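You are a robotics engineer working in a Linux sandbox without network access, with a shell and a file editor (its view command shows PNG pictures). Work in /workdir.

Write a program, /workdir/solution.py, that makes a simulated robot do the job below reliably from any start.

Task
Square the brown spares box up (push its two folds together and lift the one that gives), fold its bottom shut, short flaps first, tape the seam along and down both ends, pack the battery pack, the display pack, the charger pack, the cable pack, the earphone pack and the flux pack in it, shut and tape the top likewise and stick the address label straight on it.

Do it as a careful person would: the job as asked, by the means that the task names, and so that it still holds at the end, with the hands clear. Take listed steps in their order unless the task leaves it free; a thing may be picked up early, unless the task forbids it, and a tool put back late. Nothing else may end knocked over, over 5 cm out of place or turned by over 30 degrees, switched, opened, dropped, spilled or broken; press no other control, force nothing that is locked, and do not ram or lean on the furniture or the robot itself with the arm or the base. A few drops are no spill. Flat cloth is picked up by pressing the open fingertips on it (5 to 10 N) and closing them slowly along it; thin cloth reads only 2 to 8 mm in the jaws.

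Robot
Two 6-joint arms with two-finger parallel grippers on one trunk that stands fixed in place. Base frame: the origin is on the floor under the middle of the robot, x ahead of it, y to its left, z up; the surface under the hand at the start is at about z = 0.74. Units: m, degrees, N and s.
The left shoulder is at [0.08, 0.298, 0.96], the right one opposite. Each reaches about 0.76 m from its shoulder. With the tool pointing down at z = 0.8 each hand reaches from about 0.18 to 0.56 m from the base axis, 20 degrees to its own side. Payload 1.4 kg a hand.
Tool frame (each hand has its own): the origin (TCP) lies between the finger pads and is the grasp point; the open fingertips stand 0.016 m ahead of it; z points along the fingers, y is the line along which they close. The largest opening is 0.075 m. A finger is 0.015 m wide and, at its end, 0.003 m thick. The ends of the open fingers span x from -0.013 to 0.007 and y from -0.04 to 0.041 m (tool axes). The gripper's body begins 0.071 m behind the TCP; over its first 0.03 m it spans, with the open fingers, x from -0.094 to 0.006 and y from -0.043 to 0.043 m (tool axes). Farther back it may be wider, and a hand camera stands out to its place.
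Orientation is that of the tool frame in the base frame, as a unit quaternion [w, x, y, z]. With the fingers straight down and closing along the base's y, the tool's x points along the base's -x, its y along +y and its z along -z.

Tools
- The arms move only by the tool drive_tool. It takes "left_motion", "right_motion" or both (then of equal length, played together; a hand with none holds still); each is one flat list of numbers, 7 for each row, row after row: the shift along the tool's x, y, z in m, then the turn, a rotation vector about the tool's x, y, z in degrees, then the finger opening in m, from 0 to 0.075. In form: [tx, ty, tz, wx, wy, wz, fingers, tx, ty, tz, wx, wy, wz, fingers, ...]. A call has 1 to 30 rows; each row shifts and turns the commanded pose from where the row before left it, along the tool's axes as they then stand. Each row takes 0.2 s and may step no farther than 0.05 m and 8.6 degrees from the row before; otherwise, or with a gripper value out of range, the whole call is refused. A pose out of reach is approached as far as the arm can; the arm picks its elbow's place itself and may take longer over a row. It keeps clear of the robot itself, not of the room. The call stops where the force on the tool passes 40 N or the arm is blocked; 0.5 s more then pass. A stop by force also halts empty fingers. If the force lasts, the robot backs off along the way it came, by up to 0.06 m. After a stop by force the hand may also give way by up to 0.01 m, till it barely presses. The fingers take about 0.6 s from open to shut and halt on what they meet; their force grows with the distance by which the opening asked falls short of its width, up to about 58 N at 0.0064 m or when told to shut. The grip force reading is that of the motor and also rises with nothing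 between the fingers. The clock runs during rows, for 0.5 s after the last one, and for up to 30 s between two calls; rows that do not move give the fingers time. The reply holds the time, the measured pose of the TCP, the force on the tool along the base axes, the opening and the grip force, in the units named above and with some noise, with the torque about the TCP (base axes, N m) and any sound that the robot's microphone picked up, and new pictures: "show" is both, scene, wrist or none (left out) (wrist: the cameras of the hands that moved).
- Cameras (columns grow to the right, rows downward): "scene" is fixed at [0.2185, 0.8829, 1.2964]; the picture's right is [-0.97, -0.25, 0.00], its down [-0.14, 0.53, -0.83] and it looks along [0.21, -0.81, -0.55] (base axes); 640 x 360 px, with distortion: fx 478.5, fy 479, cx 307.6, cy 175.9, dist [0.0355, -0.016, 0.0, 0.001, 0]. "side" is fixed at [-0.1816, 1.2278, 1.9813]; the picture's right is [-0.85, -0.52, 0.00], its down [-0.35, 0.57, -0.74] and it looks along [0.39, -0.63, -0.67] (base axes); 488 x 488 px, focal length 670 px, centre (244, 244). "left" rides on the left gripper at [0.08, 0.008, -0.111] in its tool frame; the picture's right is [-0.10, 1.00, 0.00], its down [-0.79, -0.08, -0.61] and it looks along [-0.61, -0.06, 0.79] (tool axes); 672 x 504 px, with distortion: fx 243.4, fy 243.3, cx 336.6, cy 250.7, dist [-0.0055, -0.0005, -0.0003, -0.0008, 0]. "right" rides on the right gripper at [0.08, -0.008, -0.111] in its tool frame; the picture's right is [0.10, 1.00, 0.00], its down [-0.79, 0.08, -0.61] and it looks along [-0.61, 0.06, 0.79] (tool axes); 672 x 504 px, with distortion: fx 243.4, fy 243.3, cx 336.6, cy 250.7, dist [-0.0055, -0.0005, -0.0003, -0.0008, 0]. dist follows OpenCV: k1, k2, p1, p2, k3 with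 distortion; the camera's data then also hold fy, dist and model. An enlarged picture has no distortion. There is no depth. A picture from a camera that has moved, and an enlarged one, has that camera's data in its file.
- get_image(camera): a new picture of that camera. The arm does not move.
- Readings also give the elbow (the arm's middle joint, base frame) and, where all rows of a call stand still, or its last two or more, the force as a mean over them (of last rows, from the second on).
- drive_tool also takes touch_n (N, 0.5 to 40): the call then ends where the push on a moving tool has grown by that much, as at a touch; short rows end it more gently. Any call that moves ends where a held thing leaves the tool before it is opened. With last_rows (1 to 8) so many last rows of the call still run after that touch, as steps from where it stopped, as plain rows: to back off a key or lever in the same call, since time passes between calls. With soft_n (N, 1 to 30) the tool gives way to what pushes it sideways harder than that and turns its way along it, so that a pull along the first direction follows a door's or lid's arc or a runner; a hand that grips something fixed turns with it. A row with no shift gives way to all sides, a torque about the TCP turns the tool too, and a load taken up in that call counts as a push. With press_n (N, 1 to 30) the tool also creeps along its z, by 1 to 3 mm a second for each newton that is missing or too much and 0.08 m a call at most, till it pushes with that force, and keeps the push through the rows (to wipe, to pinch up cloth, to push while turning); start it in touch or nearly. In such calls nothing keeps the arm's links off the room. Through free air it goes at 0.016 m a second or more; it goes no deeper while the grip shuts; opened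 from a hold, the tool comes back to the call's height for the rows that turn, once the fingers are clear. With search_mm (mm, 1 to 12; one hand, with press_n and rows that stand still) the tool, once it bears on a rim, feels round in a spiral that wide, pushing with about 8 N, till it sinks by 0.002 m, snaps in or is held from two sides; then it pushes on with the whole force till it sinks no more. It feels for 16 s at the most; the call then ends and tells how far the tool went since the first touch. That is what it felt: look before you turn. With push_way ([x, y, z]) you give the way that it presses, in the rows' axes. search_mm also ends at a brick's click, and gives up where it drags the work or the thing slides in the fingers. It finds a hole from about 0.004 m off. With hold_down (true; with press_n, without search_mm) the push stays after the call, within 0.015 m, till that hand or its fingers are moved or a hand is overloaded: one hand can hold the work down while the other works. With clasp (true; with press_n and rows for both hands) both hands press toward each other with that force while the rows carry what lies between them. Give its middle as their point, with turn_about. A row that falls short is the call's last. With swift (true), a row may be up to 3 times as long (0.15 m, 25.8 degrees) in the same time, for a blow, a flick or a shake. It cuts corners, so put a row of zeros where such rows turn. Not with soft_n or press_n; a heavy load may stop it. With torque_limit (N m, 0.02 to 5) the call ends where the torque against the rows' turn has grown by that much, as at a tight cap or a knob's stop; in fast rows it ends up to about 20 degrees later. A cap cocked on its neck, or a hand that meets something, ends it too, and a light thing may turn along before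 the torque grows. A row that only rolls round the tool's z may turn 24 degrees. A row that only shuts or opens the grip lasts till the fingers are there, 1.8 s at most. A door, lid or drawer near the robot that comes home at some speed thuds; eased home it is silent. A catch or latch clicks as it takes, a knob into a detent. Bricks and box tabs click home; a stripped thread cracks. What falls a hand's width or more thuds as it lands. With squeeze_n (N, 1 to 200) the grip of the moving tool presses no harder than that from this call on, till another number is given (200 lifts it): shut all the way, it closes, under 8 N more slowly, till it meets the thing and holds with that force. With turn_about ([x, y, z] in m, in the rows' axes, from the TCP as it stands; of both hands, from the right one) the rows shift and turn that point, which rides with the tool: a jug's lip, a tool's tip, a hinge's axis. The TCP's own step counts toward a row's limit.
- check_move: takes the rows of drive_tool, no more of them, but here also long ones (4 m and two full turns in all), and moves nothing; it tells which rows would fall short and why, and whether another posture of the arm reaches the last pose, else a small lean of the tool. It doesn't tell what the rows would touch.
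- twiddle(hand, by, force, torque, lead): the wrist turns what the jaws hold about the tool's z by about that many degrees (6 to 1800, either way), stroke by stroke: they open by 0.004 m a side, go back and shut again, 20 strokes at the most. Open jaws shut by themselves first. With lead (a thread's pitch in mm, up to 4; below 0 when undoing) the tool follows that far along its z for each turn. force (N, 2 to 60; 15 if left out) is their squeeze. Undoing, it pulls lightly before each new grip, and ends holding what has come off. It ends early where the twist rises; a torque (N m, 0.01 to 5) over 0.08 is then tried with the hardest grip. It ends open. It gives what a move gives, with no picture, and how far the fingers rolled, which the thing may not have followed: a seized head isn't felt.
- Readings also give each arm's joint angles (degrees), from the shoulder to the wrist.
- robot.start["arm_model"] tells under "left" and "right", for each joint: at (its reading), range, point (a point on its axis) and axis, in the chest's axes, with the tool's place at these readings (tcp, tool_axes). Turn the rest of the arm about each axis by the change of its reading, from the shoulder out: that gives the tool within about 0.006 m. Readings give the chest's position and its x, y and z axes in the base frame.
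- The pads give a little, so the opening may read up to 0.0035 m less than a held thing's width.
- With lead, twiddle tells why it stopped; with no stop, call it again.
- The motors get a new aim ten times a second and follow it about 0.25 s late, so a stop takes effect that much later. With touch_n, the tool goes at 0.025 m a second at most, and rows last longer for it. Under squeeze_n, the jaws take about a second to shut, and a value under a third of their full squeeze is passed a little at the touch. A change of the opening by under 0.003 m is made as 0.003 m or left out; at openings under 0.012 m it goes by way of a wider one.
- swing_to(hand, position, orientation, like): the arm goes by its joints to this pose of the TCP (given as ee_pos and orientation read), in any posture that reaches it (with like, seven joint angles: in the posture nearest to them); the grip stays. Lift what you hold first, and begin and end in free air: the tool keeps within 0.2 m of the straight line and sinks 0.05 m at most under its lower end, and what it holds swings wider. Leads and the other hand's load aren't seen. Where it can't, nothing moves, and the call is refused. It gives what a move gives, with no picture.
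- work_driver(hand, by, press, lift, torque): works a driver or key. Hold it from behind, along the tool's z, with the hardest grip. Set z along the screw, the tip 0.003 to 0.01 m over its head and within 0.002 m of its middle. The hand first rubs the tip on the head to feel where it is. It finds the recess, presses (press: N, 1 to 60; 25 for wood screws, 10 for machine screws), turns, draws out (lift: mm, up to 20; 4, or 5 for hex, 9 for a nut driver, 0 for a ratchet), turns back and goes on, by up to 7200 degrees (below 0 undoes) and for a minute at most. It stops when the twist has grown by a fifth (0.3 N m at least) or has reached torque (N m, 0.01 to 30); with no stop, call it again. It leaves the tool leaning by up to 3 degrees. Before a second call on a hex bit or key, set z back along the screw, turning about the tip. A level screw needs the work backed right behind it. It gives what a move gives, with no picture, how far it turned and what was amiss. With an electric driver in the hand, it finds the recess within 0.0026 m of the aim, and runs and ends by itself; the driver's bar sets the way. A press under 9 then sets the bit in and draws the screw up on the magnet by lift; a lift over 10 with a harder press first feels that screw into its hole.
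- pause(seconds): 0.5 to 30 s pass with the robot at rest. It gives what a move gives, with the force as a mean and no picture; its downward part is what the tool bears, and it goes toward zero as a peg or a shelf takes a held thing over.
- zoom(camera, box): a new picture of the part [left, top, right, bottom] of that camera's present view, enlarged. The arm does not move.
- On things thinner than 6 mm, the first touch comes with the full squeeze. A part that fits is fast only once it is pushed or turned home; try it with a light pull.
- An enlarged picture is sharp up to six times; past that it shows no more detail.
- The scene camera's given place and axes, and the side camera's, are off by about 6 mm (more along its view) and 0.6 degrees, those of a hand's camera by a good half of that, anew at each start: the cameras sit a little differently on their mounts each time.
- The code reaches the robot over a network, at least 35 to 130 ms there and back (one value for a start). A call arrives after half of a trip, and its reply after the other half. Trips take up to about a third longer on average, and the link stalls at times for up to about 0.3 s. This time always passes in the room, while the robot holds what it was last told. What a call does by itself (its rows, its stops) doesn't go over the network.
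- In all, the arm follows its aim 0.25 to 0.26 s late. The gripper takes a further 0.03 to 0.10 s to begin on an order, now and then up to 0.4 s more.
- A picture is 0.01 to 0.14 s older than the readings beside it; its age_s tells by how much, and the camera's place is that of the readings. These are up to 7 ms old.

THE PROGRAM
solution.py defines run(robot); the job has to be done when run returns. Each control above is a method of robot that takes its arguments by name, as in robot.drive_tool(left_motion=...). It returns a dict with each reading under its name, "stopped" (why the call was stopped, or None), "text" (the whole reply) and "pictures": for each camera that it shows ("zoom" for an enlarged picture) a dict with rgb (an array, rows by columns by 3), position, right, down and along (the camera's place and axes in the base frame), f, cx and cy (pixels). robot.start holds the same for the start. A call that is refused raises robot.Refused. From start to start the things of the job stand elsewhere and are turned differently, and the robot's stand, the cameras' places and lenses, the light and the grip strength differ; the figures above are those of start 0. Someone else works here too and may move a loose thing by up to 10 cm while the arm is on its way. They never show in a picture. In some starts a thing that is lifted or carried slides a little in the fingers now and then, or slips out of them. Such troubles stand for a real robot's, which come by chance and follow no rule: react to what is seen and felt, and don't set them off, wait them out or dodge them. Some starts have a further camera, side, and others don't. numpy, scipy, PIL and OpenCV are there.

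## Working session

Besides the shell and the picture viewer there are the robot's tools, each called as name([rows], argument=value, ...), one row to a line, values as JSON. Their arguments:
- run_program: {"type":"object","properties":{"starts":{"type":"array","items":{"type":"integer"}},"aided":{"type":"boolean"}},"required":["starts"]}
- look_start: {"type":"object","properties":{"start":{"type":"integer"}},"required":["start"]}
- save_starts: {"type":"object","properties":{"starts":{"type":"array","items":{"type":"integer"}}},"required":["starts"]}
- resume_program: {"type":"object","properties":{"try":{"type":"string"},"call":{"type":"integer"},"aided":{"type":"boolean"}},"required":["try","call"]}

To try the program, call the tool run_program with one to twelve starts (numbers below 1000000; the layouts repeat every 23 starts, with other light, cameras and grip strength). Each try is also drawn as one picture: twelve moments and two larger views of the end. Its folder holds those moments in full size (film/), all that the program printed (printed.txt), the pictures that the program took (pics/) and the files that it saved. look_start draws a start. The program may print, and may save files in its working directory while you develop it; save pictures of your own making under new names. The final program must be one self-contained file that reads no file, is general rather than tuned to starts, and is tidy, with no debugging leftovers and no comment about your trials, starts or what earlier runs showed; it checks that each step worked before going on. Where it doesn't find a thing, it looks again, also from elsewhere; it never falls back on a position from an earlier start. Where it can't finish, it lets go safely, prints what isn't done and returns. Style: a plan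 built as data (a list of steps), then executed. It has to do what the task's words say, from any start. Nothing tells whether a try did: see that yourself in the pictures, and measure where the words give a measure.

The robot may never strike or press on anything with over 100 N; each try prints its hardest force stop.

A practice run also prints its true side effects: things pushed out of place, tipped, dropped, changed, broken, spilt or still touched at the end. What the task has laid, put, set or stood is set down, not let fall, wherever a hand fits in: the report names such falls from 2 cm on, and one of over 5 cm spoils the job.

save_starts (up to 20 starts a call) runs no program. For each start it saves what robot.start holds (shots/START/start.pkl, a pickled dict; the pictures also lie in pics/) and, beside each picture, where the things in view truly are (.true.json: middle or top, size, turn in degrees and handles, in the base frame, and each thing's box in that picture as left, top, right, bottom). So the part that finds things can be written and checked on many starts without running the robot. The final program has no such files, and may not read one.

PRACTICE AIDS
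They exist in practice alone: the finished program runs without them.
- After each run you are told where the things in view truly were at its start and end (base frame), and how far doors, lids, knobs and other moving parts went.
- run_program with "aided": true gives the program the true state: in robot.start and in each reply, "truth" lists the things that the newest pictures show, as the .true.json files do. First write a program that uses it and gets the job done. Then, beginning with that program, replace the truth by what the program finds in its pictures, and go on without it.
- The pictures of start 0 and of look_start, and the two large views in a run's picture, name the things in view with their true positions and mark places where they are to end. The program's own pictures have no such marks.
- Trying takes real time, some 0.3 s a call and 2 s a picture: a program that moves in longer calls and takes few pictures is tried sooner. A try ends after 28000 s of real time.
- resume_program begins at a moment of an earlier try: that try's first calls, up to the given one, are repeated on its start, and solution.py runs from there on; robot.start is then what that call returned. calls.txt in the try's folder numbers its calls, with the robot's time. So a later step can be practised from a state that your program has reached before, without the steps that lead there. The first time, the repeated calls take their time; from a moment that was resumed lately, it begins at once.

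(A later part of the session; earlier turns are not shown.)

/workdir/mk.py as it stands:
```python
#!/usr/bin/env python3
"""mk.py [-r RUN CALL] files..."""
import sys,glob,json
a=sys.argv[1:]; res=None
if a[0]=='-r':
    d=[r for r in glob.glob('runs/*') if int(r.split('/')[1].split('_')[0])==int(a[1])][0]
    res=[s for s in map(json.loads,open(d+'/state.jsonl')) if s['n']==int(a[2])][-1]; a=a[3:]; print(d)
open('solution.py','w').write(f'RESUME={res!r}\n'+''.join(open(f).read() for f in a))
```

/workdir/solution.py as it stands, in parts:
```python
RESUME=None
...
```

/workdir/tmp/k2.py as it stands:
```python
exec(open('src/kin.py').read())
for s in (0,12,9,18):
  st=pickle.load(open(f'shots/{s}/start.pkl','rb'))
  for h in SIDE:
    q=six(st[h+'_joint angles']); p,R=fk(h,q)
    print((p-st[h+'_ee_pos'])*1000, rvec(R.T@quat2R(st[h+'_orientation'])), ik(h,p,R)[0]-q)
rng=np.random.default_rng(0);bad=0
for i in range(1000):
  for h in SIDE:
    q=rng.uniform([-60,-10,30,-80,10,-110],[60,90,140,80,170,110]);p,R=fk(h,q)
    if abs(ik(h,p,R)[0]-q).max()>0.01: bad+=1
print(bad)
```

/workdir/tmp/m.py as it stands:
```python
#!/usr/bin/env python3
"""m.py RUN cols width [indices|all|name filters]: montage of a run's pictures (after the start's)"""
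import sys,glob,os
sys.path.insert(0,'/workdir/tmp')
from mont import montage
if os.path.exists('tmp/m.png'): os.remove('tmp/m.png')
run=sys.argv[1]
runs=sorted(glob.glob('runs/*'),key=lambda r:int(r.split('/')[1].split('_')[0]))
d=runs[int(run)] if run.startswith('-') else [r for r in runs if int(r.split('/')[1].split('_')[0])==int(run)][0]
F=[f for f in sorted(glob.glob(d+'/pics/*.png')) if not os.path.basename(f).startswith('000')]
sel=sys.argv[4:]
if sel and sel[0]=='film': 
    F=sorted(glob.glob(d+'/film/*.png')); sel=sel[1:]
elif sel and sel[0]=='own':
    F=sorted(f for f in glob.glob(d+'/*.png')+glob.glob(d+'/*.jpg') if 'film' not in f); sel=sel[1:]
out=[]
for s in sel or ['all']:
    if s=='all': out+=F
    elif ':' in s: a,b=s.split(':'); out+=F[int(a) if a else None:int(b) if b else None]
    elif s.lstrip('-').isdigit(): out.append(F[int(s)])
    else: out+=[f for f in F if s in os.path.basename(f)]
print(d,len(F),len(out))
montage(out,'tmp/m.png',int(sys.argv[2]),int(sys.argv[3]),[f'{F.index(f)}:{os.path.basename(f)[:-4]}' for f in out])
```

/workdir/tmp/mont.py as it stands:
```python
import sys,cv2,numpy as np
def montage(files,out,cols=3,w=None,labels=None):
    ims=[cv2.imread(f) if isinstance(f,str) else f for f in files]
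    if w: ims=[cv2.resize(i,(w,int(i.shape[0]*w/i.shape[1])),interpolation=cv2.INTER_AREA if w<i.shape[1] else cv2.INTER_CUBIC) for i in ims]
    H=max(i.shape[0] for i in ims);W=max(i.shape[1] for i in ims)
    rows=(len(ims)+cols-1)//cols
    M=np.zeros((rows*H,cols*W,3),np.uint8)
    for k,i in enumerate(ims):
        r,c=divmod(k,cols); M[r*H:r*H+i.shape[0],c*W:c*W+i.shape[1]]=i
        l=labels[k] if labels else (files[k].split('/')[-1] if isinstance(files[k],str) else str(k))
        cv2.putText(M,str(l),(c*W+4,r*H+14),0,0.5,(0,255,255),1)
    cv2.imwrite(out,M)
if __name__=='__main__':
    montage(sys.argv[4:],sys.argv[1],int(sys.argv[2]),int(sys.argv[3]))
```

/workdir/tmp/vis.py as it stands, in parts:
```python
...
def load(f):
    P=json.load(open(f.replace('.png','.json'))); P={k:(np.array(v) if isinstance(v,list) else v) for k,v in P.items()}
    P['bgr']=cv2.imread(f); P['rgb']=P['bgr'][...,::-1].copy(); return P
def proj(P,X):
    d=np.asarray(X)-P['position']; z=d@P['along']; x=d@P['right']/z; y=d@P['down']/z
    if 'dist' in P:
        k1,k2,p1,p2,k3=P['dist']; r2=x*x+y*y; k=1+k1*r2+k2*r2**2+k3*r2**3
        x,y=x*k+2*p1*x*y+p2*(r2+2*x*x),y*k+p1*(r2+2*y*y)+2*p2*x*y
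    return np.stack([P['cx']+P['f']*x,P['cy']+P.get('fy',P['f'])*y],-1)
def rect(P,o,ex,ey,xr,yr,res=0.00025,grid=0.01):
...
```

```bash
cd /workdir
cat > src/kin.py <<'E'
import numpy as np, cv2, json, pickle
from scipy.spatial.transform import Rotation as Rot
np.set_printoptions(suppress=True,precision=4,linewidth=220)
def V(*a): return np.array(a,float)
def unit(v): v=np.asarray(v,float); return v/np.linalg.norm(v)
def quat2R(q): return Rot.from_quat([q[1],q[2],q[3],q[0]]).as_matrix()
def expm(v): return cv2.Rodrigues(np.radians(np.asarray(v,float)))[0]
def rot(axis,deg): return expm(unit(axis)*deg)
def rvec(R): return np.degrees(Rot.from_matrix(R).as_rotvec())
def cross(a,b): return V(a[1]*b[2]-a[2]*b[1],a[2]*b[0]-a[0]*b[2],a[0]*b[1]-a[1]*b[0])
def frame(z,x):
    z=unit(z); x=np.array(x,float); x=unit(x-z*(x@z))
    return np.column_stack([x,cross(z,x),z])
def az(a): return V(np.cos(np.radians(a)),np.sin(np.radians(a)),0)
def sind(a): return np.sin(np.radians(a))
def cosd(a): return np.cos(np.radians(a))
X,Y,Z=np.eye(3)
DOWN=frame(-Z,-X)
SIDE={'left':1.0,'right':-1.0}
LO=V(-148,-88,2,-88,2,-118); HI=V(173,118,175,88,178,118)
LINKS=[V(0.02,0,0),V(0,0,0.264),V(0.245,0,0.06),V(0.074,0,0),V(0,0,0),V(0.1663,0,-0.044)]
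REST=V(0,0,90,0,90,0)
def chain(h,q):
    """joint points, joint axes and the tool pose for six joint readings"""
    s=-SIDE[h]; p=V(0.06,0.3*SIDE[h],0.96); R=np.eye(3); pts=[]; axes=[]
    for axis,a,link in zip((s*Z,Y,Y,Y,-s*Z,s*X),q-REST,LINKS):
        pts.append(p); axes.append(R@axis); R=R@expm(axis*a); p=p+R@link
    return np.array(pts),np.array(axes),p,R@np.array([[0,0,1],[0,1,0],[-1,0,0.]])
def fk(h,q): return chain(h,q)[2:]
def ik(h,p,R):
    """joint readings and the least margin to a limit in degrees (negative: out of reach)"""
    s=-SIDE[h]
    W=p-0.1663*R[:,2]-0.044*R[:,0]-V(0.06,0.3*SIDE[h],0.96)
    a=np.arctan2(W[1],W[0]); e=V(np.cos(a),np.sin(a),0); n=V(-e[1],e[0],0)
    z=R[:,2]; pitch=np.arctan2(-z[2],z@e); yaw=np.arcsin(np.clip(z@n,-1,1))
    r=np.hypot(W[0],W[1])-0.02-0.074*np.cos(pitch); v=W[2]+0.074*np.sin(pitch)
    l1,l2=0.264,np.hypot(0.245,0.06); d=np.hypot(r,v)
    over=d-(l1+l2-0.002); d=np.clip(d,0.03,l1+l2-0.002)
    q2=np.pi/2-np.arctan2(v,r)-np.arccos(np.clip((l1*l1+d*d-l2*l2)/(2*l1*d),-1,1))
    q3=np.pi-np.arccos(np.clip((l1*l1+l2*l2-d*d)/(2*l1*l2),-1,1))+np.arctan2(0.06,0.245)
    q4=pitch-q2-(q3-np.pi/2)
    u=e*np.cos(pitch)-Z*np.sin(pitch); up=cross(u,n)
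    roll=np.arctan2(-R[:,0]@cross(z,up),-R[:,0]@up)
    q=np.degrees([s*a,q2,q3,q4,np.pi/2-s*yaw,s*roll]); q[3]=(q[3]+180)%360-180
    return q,min((q-LO).min(),(HI-q).min(),-over*1000)
def six(q7): return np.delete(np.array(q7,float),2)
def torques(h,q,point,force):
    """joint torques of a force that acts on the tool at a point (tool frame)"""
    pts,axes,p,R=chain(h,q)
    return np.einsum('ij,ij->i',axes,np.cross(p+R@point-pts,force))
E
python3 tmp/k2.py | tail -3
cat > src/ctl0.py <<'E'
BAND=V(0.25,1.0,0.8,1.12,1.05,0.75)
STIFF=np.radians(1)*V(80,80,80,10,10,10)
TIP=V(0,0,0.016)
class B:
    def __init__(s,robot):
        s.r=robot; s.last=robot.start; s.T={}; s.n=0; s.pics=[]
        s.load={h:None for h in SIDE}
        if RESUME:
            st=RESUME; s.n=st['n']; s.g=st['g']; s.T=st['T']; s.fixed=st['fixed']; s.last=st['last']
            s.aim={h:np.array(q) for h,q in st['aim'].items()}; s.want={h:np.array(q) for h,q in st['want'].items()}
            s.load={h:l and (l[0],np.array(l[1])) for h,l in st['load'].items()}
        else:
            s.fixed={c:{k:(v.tolist() if hasattr(v,'tolist') else v) for k,v in P.items() if k!='rgb'} for c,P in robot.start['pictures'].items()}
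            s.aim={h:s.q(h) for h in SIDE}; s.want={h:s.q(h) for h in SIDE}; s.g={h:s.last[h+'_grip_width'] for h in SIDE}
        s.note(robot.start)
    def save(s):
        with open('state.jsonl','a') as f: f.write(json.dumps(dict(n=s.n,g=s.g,aim={h:q.tolist() for h,q in s.aim.items()},want={h:q.tolist() for h,q in s.want.items()},load={h:l and (l[0],l[1].tolist()) for h,l in s.load.items()},T=s.T,fixed=s.fixed,last={k:v for k,v in s.last.items() if k not in('pictures','text','truth','arm_model')}))+'\n')
    def note(s,r):
        for t in r.get('truth',[]) or []: s.T[t['name'].replace('brown spares ','')]=t
    def q(s,h): return ik(h,np.array(s.last[h+'_ee_pos']),quat2R(s.last[h+'_orientation']))[0]*0.5+0.5*six(s.last[h+'_joint angles'])
    def pose(s,h): return fk(h,s.q(h))
    def goal(s,h): return fk(h,s.want[h])
    def rep(s,tag,hs=('left','right')):
        for h in hs:
            p,R=s.pose(h); cp,cR=s.goal(h)
            print(f"[{s.n}] {tag} {h[0]} tip={(p+R@TIP).round(3)} e={((p-cp)*1000).round(0)} re={rvec(R@cR.T).round(0)} F={s.last[h+'_force']} g={s.last[h+'_grip_width']}")
    def call(s,name,**a):
        s.n+=1; r=getattr(s.r,name)(**a); s.note(r)
        if 'left_ee_pos' in r: s.last=r
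        if name!='zoom':
            ex=[l for l in r['text'].split('\n') if not l.startswith(('left','right','chest','clock','taken'))]
            if ex: print('   TEXT',ex)
        for c,P in (r.get('pictures') or {}).items():
            cam=a.get('camera',c)
            with open('shots.pkl','ab') as f: pickle.dump(dict(P,cam=cam,n=s.n,q={h:s.q(h) for h in SIDE},aim=dict(s.aim),g={h:s.last[h+'_grip_width'] for h in SIDE},truth=r.get('truth')),f)
        s.save()
        return r
    def zoom(s,cam,p,half):
        if cam in SIDE:
            t,R=s.pose(cam); sg=SIDE[cam]
            P=dict(position=t+R@V(0.08,0.008*sg,-0.111),right=R@V(-0.1*sg,1,0),down=R@V(-0.79,-0.08*sg,-0.61),along=R@V(-0.61,-0.06*sg,0.79),f=243.4,cx=336.6,cy=250.7); w,hh=672,504
        else: P={k:np.array(v) for k,v in s.fixed[cam].items()}; hh,w=(360,640) if cam=='scene' else (488,488)
        d=np.array(p)-P['position']; z=d@P['along']; u=P['cx']+P['f']*(d@P['right'])/z; v=P['cy']+P['f']*(d@P['down'])/z
        a=min(max(P['f']*half/z,w/12),w/2-1); b=a*hh/w
        u=np.clip(u,a,w-a); v=np.clip(v,b,hh-b)
        return s.call('zoom',camera=cam,box=[int(u-a),int(v-b),int(u+a),int(v+b)])
    def move(s,step=0.03,turn=7,show=None,n=None,push={},**goals):
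        N=1
        for h,(p,R,*g) in goals.items():
            p0,R0=s.goal(h)
            N=max(N,int(np.ceil(np.linalg.norm(np.array(p)-p0)/step)),int(np.ceil(np.linalg.norm(rvec(R0.T@R))/turn)))
        if n: N=n
        paths={}
        for h,(p,R,*g) in goals.items():
            p0,R0=s.goal(h); rv=rvec(R0.T@R)
            paths[h]=[(p0+(np.array(p)-p0)*k/N,R0@expm(rv*k/N),g[0] if g else s.g[h]) for k in range(1,N+1)]
        return s.play(paths,show,push)
    def play(s,paths,show=None,push={}):
        J={}
        for h,P in paths.items():
            sol=[ik(h,p,R) for p,R,*_ in P]; m=[x[1] for x in sol]
            if min(m)<0: print('   REACH',h,np.argmin(m),len(m),round(min(m)),sol[np.argmin(m)][0].round(0))
            J[h]=[(x[0],w[2],w[3] if len(w)>3 else push.get(h)) for x,w in zip(sol,P)]
        return s.joints(J,show)
    def swing(s,show=None,**goals):
        N=max(int(np.abs(q-s.want[h]).max()/6)+1 for h,q in goals.items())
        return s.joints({h:[(s.want[h]+(q-s.want[h])*k/N,s.g[h],None) for k in range(1,N+1)] for h,q in goals.items()},show)
    def joints(s,J,show=None,**kw):
        A={}
        for h,P in J.items():
            at=s.q(h); lead=None; A[h]=[]
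            for q,g,f in P:
                ff=np.zeros(6)
                if s.load[h]: ff+=torques(h,q,s.load[h][1],s.load[h][0]*Z)/STIFF
                if f is not None: ff+=torques(h,q,f[0],f[1])/STIFF
                go=np.abs(q-at)>0.08
                lead=np.where(go,BAND*0.95*np.sign(q-at),0 if lead is None else lead); at=np.where(go,q,at)
                A[h].append((np.clip(q+lead+ff,LO+0.3,HI-0.3),g))
            s.want[h]=P[-1][0]
        return s.send(A,show,**kw)
    def send(s,A,show=None,**kw):
        rows={h:[] for h in A}; aims={h:[] for h in A}; prev=dict(s.aim)
        for k in range(len(next(iter(A.values())))):
            m=1
            for h in A:
                (p0,R0),(p,R)=fk(h,prev[h]),fk(h,A[h][k][0])
                m=max(m,int(np.linalg.norm(p-p0)/0.045)+1,int(np.linalg.norm(rvec(R0.T@R))/8)+1)
            for h in A:
                q0=prev[h]
                for i in range(1,m+1):
                    q=q0+(A[h][k][0]-q0)*i/m; (p0,R0),(p,R)=fk(h,prev[h]),fk(h,q)
                    rows[h].append([*(R0.T@(p-p0)),*rvec(R0.T@R),A[h][k][1]]); aims[h].append(q); prev[h]=q
        N=len(next(iter(rows.values())))
        for i in range(0,N,30):
            a=dict(kw)
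            for h in A:
                a[h+'_motion']=[float(v) for r in rows[h][i:i+30] for v in r]; s.aim[h]=aims[h][i:i+30][-1]; s.g[h]=rows[h][i:i+30][-1][6]
            if show and i+30>=N: a['show']=show
            s.call('drive_tool',**a)
            if s.last['stopped']:
                print('   STOP',s.last['stopped'])
                for h in A: s.aim[h]=s.q(h); s.want[h]=s.q(h)
                s.save(); break
        return s.last
    def grip(s,h,g,show=None,**kw): return s.send({h:[(s.aim[h],g)]*2},show,**kw)
    def trim(s,*hs,show=None):
        """feeds the remaining joint errors back"""
        A={}
        for h in hs:
            e=s.want[h]-s.q(h); A[h]=[(s.aim[h]+e,s.g[h])]*2
        return s.send(A,show)
def tipP(t,R): return t-R@TIP,R
def boxrep(b,cam='scene'):
    old=b.T; b.T={}
    b.call('get_image',camera=cam); T=b.T; b.T={**old,**T}
    t=T.get('box',{}); print('   box',t.get('centre'),t.get('yaw'),t.get('tilt'),{''.join(w[0] for w in k.split()[1:]).upper():v['now'] for k,v in T.items() if 'now' in v})
ROLLER=V(0.1415,-0.0505,0)
def grasp(beta,gx=-0.07,flip=False):
    z=V(sind(beta),0,-cosd(beta)); x=V(-cosd(beta),0,-sind(beta))
    return V(gx,-0.018,-0.009),frame(z,-x if flip else x)
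def gunR(d,n):
    gx=-Z*cosd(n)+d*sind(n); gy=-Z*sind(n)-d*cosd(n)
    return np.column_stack([gx,gy,cross(gx,gy)])
def tool(G,roller,Rg): return roller+Rg@(G[0]-ROLLER),Rg@G[1]
E
cat > exp/cal.py <<'E'
def run(robot):
    b=B(robot); rng=np.random.default_rng(1)
    t=b.T['box']; c=V(*t['centre']); u=az(t['yaw']); v=cross(Z,u)
    pts=np.array([c+a*u+w*v for a in(-0.11,0.0,0.15,0.26) for w in(-0.125,0.125)]+[c-0.11*u,c+0.26*u])
    for h in SIDE:
        o='left' if h=='right' else 'right'; sg=SIDE[h]
        b.swing(**{o:V(-25,-10,95,80,90,0)})
        Q=[]
        while len(Q)<22:
            q=rng.uniform([10,-20,30,-30,45,-110],[85,70,140,86,135,110]); pp,_,p,R=chain(h,q)
            cam=p+R@V(0.08,0,-0.111)
            if not(0.87<p[2]<1.2 and 0.22<p[0]<0.55 and cam[2]>0.92 and cam[0]>0.2 and sg*p[1]>-0.15 and pp[3][2]>1.0): continue
            d=pts-cam; z=d@(R@V(-0.61,-0.06*sg,0.79)); x=d@(R@V(-0.1*sg,1,0))/z*243; y=d@(R@V(-0.79,-0.08*sg,-0.61))/z*243
            ok=(z>0)&(abs(x)<325)&(abs(y)<240)&((y<-20)|(abs(x)>165))
            if ok.sum()>=8: Q.append(q)
        while Q:
            k=int(np.argmin([np.abs(q-b.want[h]).sum() for q in Q])); q=Q.pop(k)
            b.swing(**{h:q}); e=b.q(h)-q; b.call('get_image',camera=h)
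            if len(Q)%7==0: print(h,e.round(2),(b.q(h)-q).round(2))
        b.swing(**{h:V(-25,-10,95,80,90,0)})
    b.call('get_image',camera='scene')
E
./mk.py src/kin.py src/ctl0.py exp/cal.py
```

```text
[-0.3665  0.0304 -0.1492] [ 0.0498 -0.0529  0.0424] [ 0.  0. -0.  0.  0.  0.]
[ 0.2757 -0.1001  0.0453] [ 0.0112  0.0764 -0.1316] [ 0. -0.  0. -0.  0. -0.]
1
```

run_program(starts=[0,13], aided=true)

```text
start 0: the program ran to its end; ended at 126 s after 94 calls; force stops 0; side effects: none; picture: runs/011_start0/film.png
truly, at the start (base frame, m): brown spares box middle [0.38, 0.088, 0.742], turned -88.0 degrees; battery pack middle [0.638, 0.177, 0.751], turned 23.0 degrees; brown spares box inside top [0.337, 0.086, 0.818], turned -88.0 degrees; display pack middle [0.36, 0.274, 0.752], turned -154.0 degrees; charger pack middle [0.541, 0.328, 0.758], turned 38.0 degrees; cable pack middle [0.631, 0.374, 0.754], turned -170.0 degrees; earphone pack middle [0.352, 0.425, 0.755], turned 172.0 degrees; flux pack middle [0.45, 0.366, 0.756], turned -152.0 degrees; address label middle [0.606, -0.405, 0.815], turned -83.0 degrees; brown spares box back bottom flap middle [0.3, -0.066, 0.751], turned to 0.0 degrees (shut 90.0, open 0.0); brown spares box back wall middle [0.386, -0.062, 0.751], turned to 178.0 degrees (shut 90.0, open 0.0); brown spares box front bottom flap middle [0.293, 0.084, 0.742], turned to 0.0 degrees (shut 90.0, open 0.0); brown spares box left bottom flap middle [0.296, 0.119, 0.748], turned to 0.0 degrees (shut 90.0, open 0.0); brown spares box left wall middle [0.378, 0.123, 0.748], turned to 2.0 degrees (shut 90.0, open 0.0); brown spares box back top flap middle [0.472, -0.058, 0.751], turned to 0.0 degrees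 (shut 90.0, open 0.0); brown spares box front top flap middle [0.466, 0.091, 0.742], turned to 0.0 degrees (shut 90.0, open 0.0)
truly, at the end (base frame, m): brown spares box middle [0.38, 0.088, 0.742], turned -88.0 degrees; battery pack middle [0.638, 0.177, 0.751], turned 23.0 degrees; brown spares box inside top [0.337, 0.086, 0.818], turned -88.0 degrees; display pack middle [0.36, 0.274, 0.752], turned -154.0 degrees; charger pack middle [0.541, 0.328, 0.758], turned 38.0 degrees; cable pack middle [0.631, 0.374, 0.754], turned -170.0 degrees; earphone pack middle [0.352, 0.425, 0.755], turned 172.0 degrees; flux pack middle [0.45, 0.366, 0.756], turned -152.0 degrees; address label middle [0.606, -0.405, 0.815], turned -83.0 degrees; red tape gun middle [0.468, -0.233, 0.769], turned 1.0 degrees; brown spares box left bottom flap middle [0.296, 0.119, 0.748], turned to 0.0 degrees (shut 90.0, open 0.0); brown spares box left wall middle [0.378, 0.123, 0.748], turned to 2.0 degrees (shut 90.0, open 0.0); brown spares box right bottom flap middle [0.305, -0.101, 0.744], turned to -0.0 degrees (shut 90.0, open 0.0); brown spares box front bottom flap middle [0.293, 0.084, 0.742], turned to 0.0 degrees (shut 90.0, open 0.0); brown spares box right wall middle [0.387, -0.097, 0.744], turned to 2.0 degrees (shut 90.0, open 0.0); brown spares box back bottom flap middle [0.3, -0.066, 0.751], turned to 0.0 degrees (shut 90.0, open 0.0)
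truly, parts that move: brown spares box back bottom flap turns from 90 (shut) to 0 (open) degrees: 0 at the start, 0 to 0 on the way, 0 at the end; brown spares box back wall turns from 90 (shut) to 0 (open) degrees: 178 at the start, 178 to 178 on the way, 178 at the end; brown spares box front bottom flap turns from 90 (shut) to 0 (open) degrees: 0 at the start, 0 to 0 on the way, 0 at the end; brown spares box left bottom flap turns from 90 (shut) to 0 (open) degrees: 0 at the start, 0 to 0 on the way, 0 at the end; brown spares box left wall turns from 90 (shut) to 0 (open) degrees: 2 at the start, 2 to 2 on the way, 2 at the end; brown spares box back top flap turns from 90 (shut) to 0 (open) degrees: 0 at the start, 0 to 0 on the way, 0 at the end; brown spares box front top flap turns from 90 (shut) to 0 (open) degrees: 0 at the start, 0 to 0 on the way, 0 at the end; brown spares box left top flap turns from 90 (shut) to 0 (open) degrees: 0 at the start, 0 to 0 on the way, 0 at the end
left [ 0.21  0.03  0.25 -0.   -0.08  0.14] [ 0.21  0.03  0.25 -0.   -0.08  0.14]
left [ 0.04  0.88  0.19  0.1   0.61 -0.62] [ 0.04  0.88  0.19  0.1   0.61 -0.62]
left [0.09 0.03 0.19 0.87 0.25 0.19] [0.09 0.03 0.19 0.87 0.25 0.19]
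left [-0.12 -0.09  0.38  0.01 -0.38 -1.26] [-0.12 -0.09  0.38  0.01 -0.38 -1.26]
right [-0.15 -0.17  0.11 -0.85 -0.    0.54] [-0.15 -0.17  0.11 -0.85 -0.    0.54]
right [-0.23  0.57 -0.14  0.37 -0.39 -0.01] [-0.23  0.57 -0.14  0.37 -0.39 -0.01]
right [-0.07  0.2  -0.3   0.68 -0.13 -1.24] [-0.07  0.2  -0.3   0.68 -0.13 -1.24]
right [ 0.07 -0.17 -0.25 -0.2  -0.02  1.18] [ 0.07 -0.17 -0.25 -0.2  -0.02  1.18]

start 13: the program crashed; ended at 0 s after 1 calls; force stops 0; side effects: none; picture: runs/011_start13/film.png
truly, at the start (base frame, m): brown spares box middle [0.46, 0.155, 0.742], turned -90.0 degrees; battery pack middle [0.339, 0.511, 0.751], turned 112.0 degrees; brown spares box inside top [0.418, 0.155, 0.818], turned -90.0 degrees; display pack middle [0.388, 0.356, 0.752], turned 147.0 degrees; charger pack middle [0.68, 0.431, 0.758], turned 176.0 degrees; cable pack middle [0.633, 0.246, 0.754], turned -120.0 degrees; earphone pack middle [0.625, 0.511, 0.755], turned -71.0 degrees; flux pack middle [0.575, 0.415, 0.756], turned -140.0 degrees; address label middle [0.595, -0.347, 0.815], turned -90.0 degrees; brown spares box back bottom flap middle [0.374, 0.005, 0.751], turned to 0.0 degrees (shut 90.0, open 0.0); brown spares box right bottom flap middle [0.378, -0.03, 0.744], turned to -0.0 degrees (shut 90.0, open 0.0); brown spares box back wall middle [0.46, 0.005, 0.751], turned to 178.0 degrees (shut 90.0, open 0.0); brown spares box left bottom flap middle [0.378, 0.19, 0.748], turned to 0.0 degrees (shut 90.0, open 0.0); brown spares box front bottom flap middle [0.374, 0.155, 0.742], turned to 0.0 degrees (shut 90.0, open 0.0); brown spares box left wall middle [0.46, 0.19, 0.748], turned to 2.0 degrees (shut 90.0,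 open 0.0); brown spares box back top flap middle [0.546, 0.005, 0.751], turned to 0.0 degrees (shut 90.0, open 0.0)
truly, at the end (base frame, m): brown spares box middle [0.46, 0.155, 0.742], turned -90.0 degrees; battery pack middle [0.339, 0.511, 0.751], turned 112.0 degrees; brown spares box inside top [0.418, 0.155, 0.818], turned -90.0 degrees; display pack middle [0.388, 0.356, 0.752], turned 147.0 degrees; charger pack middle [0.68, 0.431, 0.758], turned 176.0 degrees; cable pack middle [0.633, 0.246, 0.754], turned -120.0 degrees; earphone pack middle [0.625, 0.511, 0.755], turned -71.0 degrees; flux pack middle [0.575, 0.415, 0.756], turned -140.0 degrees; address label middle [0.595, -0.347, 0.815], turned -90.0 degrees; brown spares box back bottom flap middle [0.374, 0.005, 0.751], turned to 0.0 degrees (shut 90.0, open 0.0); brown spares box right bottom flap middle [0.378, -0.03, 0.744], turned to -0.0 degrees (shut 90.0, open 0.0); brown spares box back wall middle [0.46, 0.005, 0.751], turned to 178.0 degrees (shut 90.0, open 0.0); brown spares box left bottom flap middle [0.378, 0.19, 0.748], turned to 0.0 degrees (shut 90.0, open 0.0); brown spares box front bottom flap middle [0.374, 0.155, 0.742], turned to 0.0 degrees (shut 90.0, open 0.0); brown spares box left wall middle [0.46, 0.19, 0.748], turned to 2.0 degrees (shut 90.0, open 0.0); brown spares box back top flap middle [0.546, 0.005, 0.751], turned to 0.0 degrees (shut 90.0, open 0.0)
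truly, parts that move: brown spares box back bottom flap turns from 90 (shut) to 0 (open) degrees: 0 at the start, 0 to 0 on the way, 0 at the end; brown spares box right bottom flap turns from 90 (shut) to 0 (open) degrees: -0 at the start, -0 to -0 on the way, -0 at the end; brown spares box back wall turns from 90 (shut) to 0 (open) degrees: 178 at the start, 178 to 178 on the way, 178 at the end; brown spares box left bottom flap turns from 90 (shut) to 0 (open) degrees: 0 at the start, 0 to 0 on the way, 0 at the end; brown spares box front bottom flap turns from 90 (shut) to 0 (open) degrees: 0 at the start, 0 to 0 on the way, 0 at the end; brown spares box left wall turns from 90 (shut) to 0 (open) degrees: 2 at the start, 2 to 2 on the way, 2 at the end; brown spares box back top flap turns from 90 (shut) to 0 (open) degrees: 0 at the start, 0 to 0 on the way, 0 at the end
Traceback (most recent call last):
  File "solution.py", line 182, in run
    b.swing(**{o:V(-25,-10,95,80,90,0)})
    ~~~~~~~^^^^^^^^^^^^^^^^^^^^^^^^^^^^^
  File "solution.py", line 118, in swing
    return s.joints({h:[(s.want[h]+(q-s.want[h])*k/N,s.g[h],None) for k in range(1,N+1)] for h,q in goals.items()},show)
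           ~~~~~~~~^^^^^^^^^^^^^^^^^^^^^^^^^^^^^^^^^^^^^^^^^^^^^^^^^^^^^^^^^^^^^^^^^^^^^^^^^^^^^^^^^^^^^^^^^^^^^^^^^^^^^
  File "solution.py", line 131, in joints
    return s.send(A,show,**kw)
           ~~~~~~^^^^^^^^^^^^^
  File "solution.py", line 150, in send
    s.call('drive_tool',**a)
    ~~~~~~^^^^^^^^^^^^^^^^^^
  File "solution.py", line 79, in call
    s.n+=1; r=getattr(s.r,name)(**a); s.note(r)
              ~~~~~~~~~~~~~~~~~^^^^^
Refused: 0.0751 is not a number from 0 to 0.075
```

```bash
cd /workdir; tmp/m.py -2 5 300 0 3 6 9 12 24 27 30 33 36
```

```text
Traceback (most recent call last):
  File "/workdir/tmp/m.py", line 20, in <module>
    elif s.lstrip('-').isdigit(): out.append(F[int(s)])
                                             ~^^^^^^^^
IndexError: list index out of range
```

View /workdir/tmp/m.png

```text
The path /workdir/tmp/m.png does not exist. Please provide a valid path.
```

```bash
cd /workdir; sed -i "s/s.g={h:s.last\[h+'_grip_width'\] for h in SIDE}$/s.g={h:0.075 for h in SIDE}/" src/ctl0.py; cat >> tmp/vis.py <<'E'
import glob
def rundir(n,start=None):
    return [r for r in sorted(glob.glob('/workdir/runs/*')) if int(r.split('/')[-1].split('_')[0])==n and (start is None or r.endswith(f'start{start}'))][0]
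def shots(n,start=None):
    out=[]
    with open(rundir(n,start)+'/shots.pkl','rb') as f:
        while True:
            try: out.append(pickle.load(f))
            except EOFError: break
    for P in out: P['bgr']=P['rgb'][...,::-1].copy()
    return out
import sys; sys.path.insert(0,'/workdir/tmp')
from mont import montage
E
cat > tmp/a.py <<'E'
exec(open('tmp/vis.py').read())
S=shots(11,0); c=V(0.38,0.088,0.752); u=az(-88); v=cross(Z,u)
ims=[]
for P in S[:44:5]:
    im=P['bgr'].copy(); o=np.array([c+a*u+w*v for a,w in((-0.11,-0.122),(0.26,-0.122),(0.26,0.122),(-0.11,0.122))])
    cv2.polylines(im,[proj(P,o).round().astype(np.int32)],True,(0,255,0),1); ims.append(im)
montage(ims[:8],'tmp/m.png',4,400)
best=max(S[:44],key=lambda P:-P['along'][2]-abs(P['position'][2]-1.05))
r=rect(best,c,u,v,(-0.14,0.29),(-0.15,0.15),0.0004)
m=cv2.imread('tmp/m.png'); r=cv2.copyMakeBorder(r,0,0,0,m.shape[1]-r.shape[1],0); cv2.imwrite('tmp/m.png',np.vstack([m,r]))
E
python3 tmp/a.py
```

```text
(no output)
```

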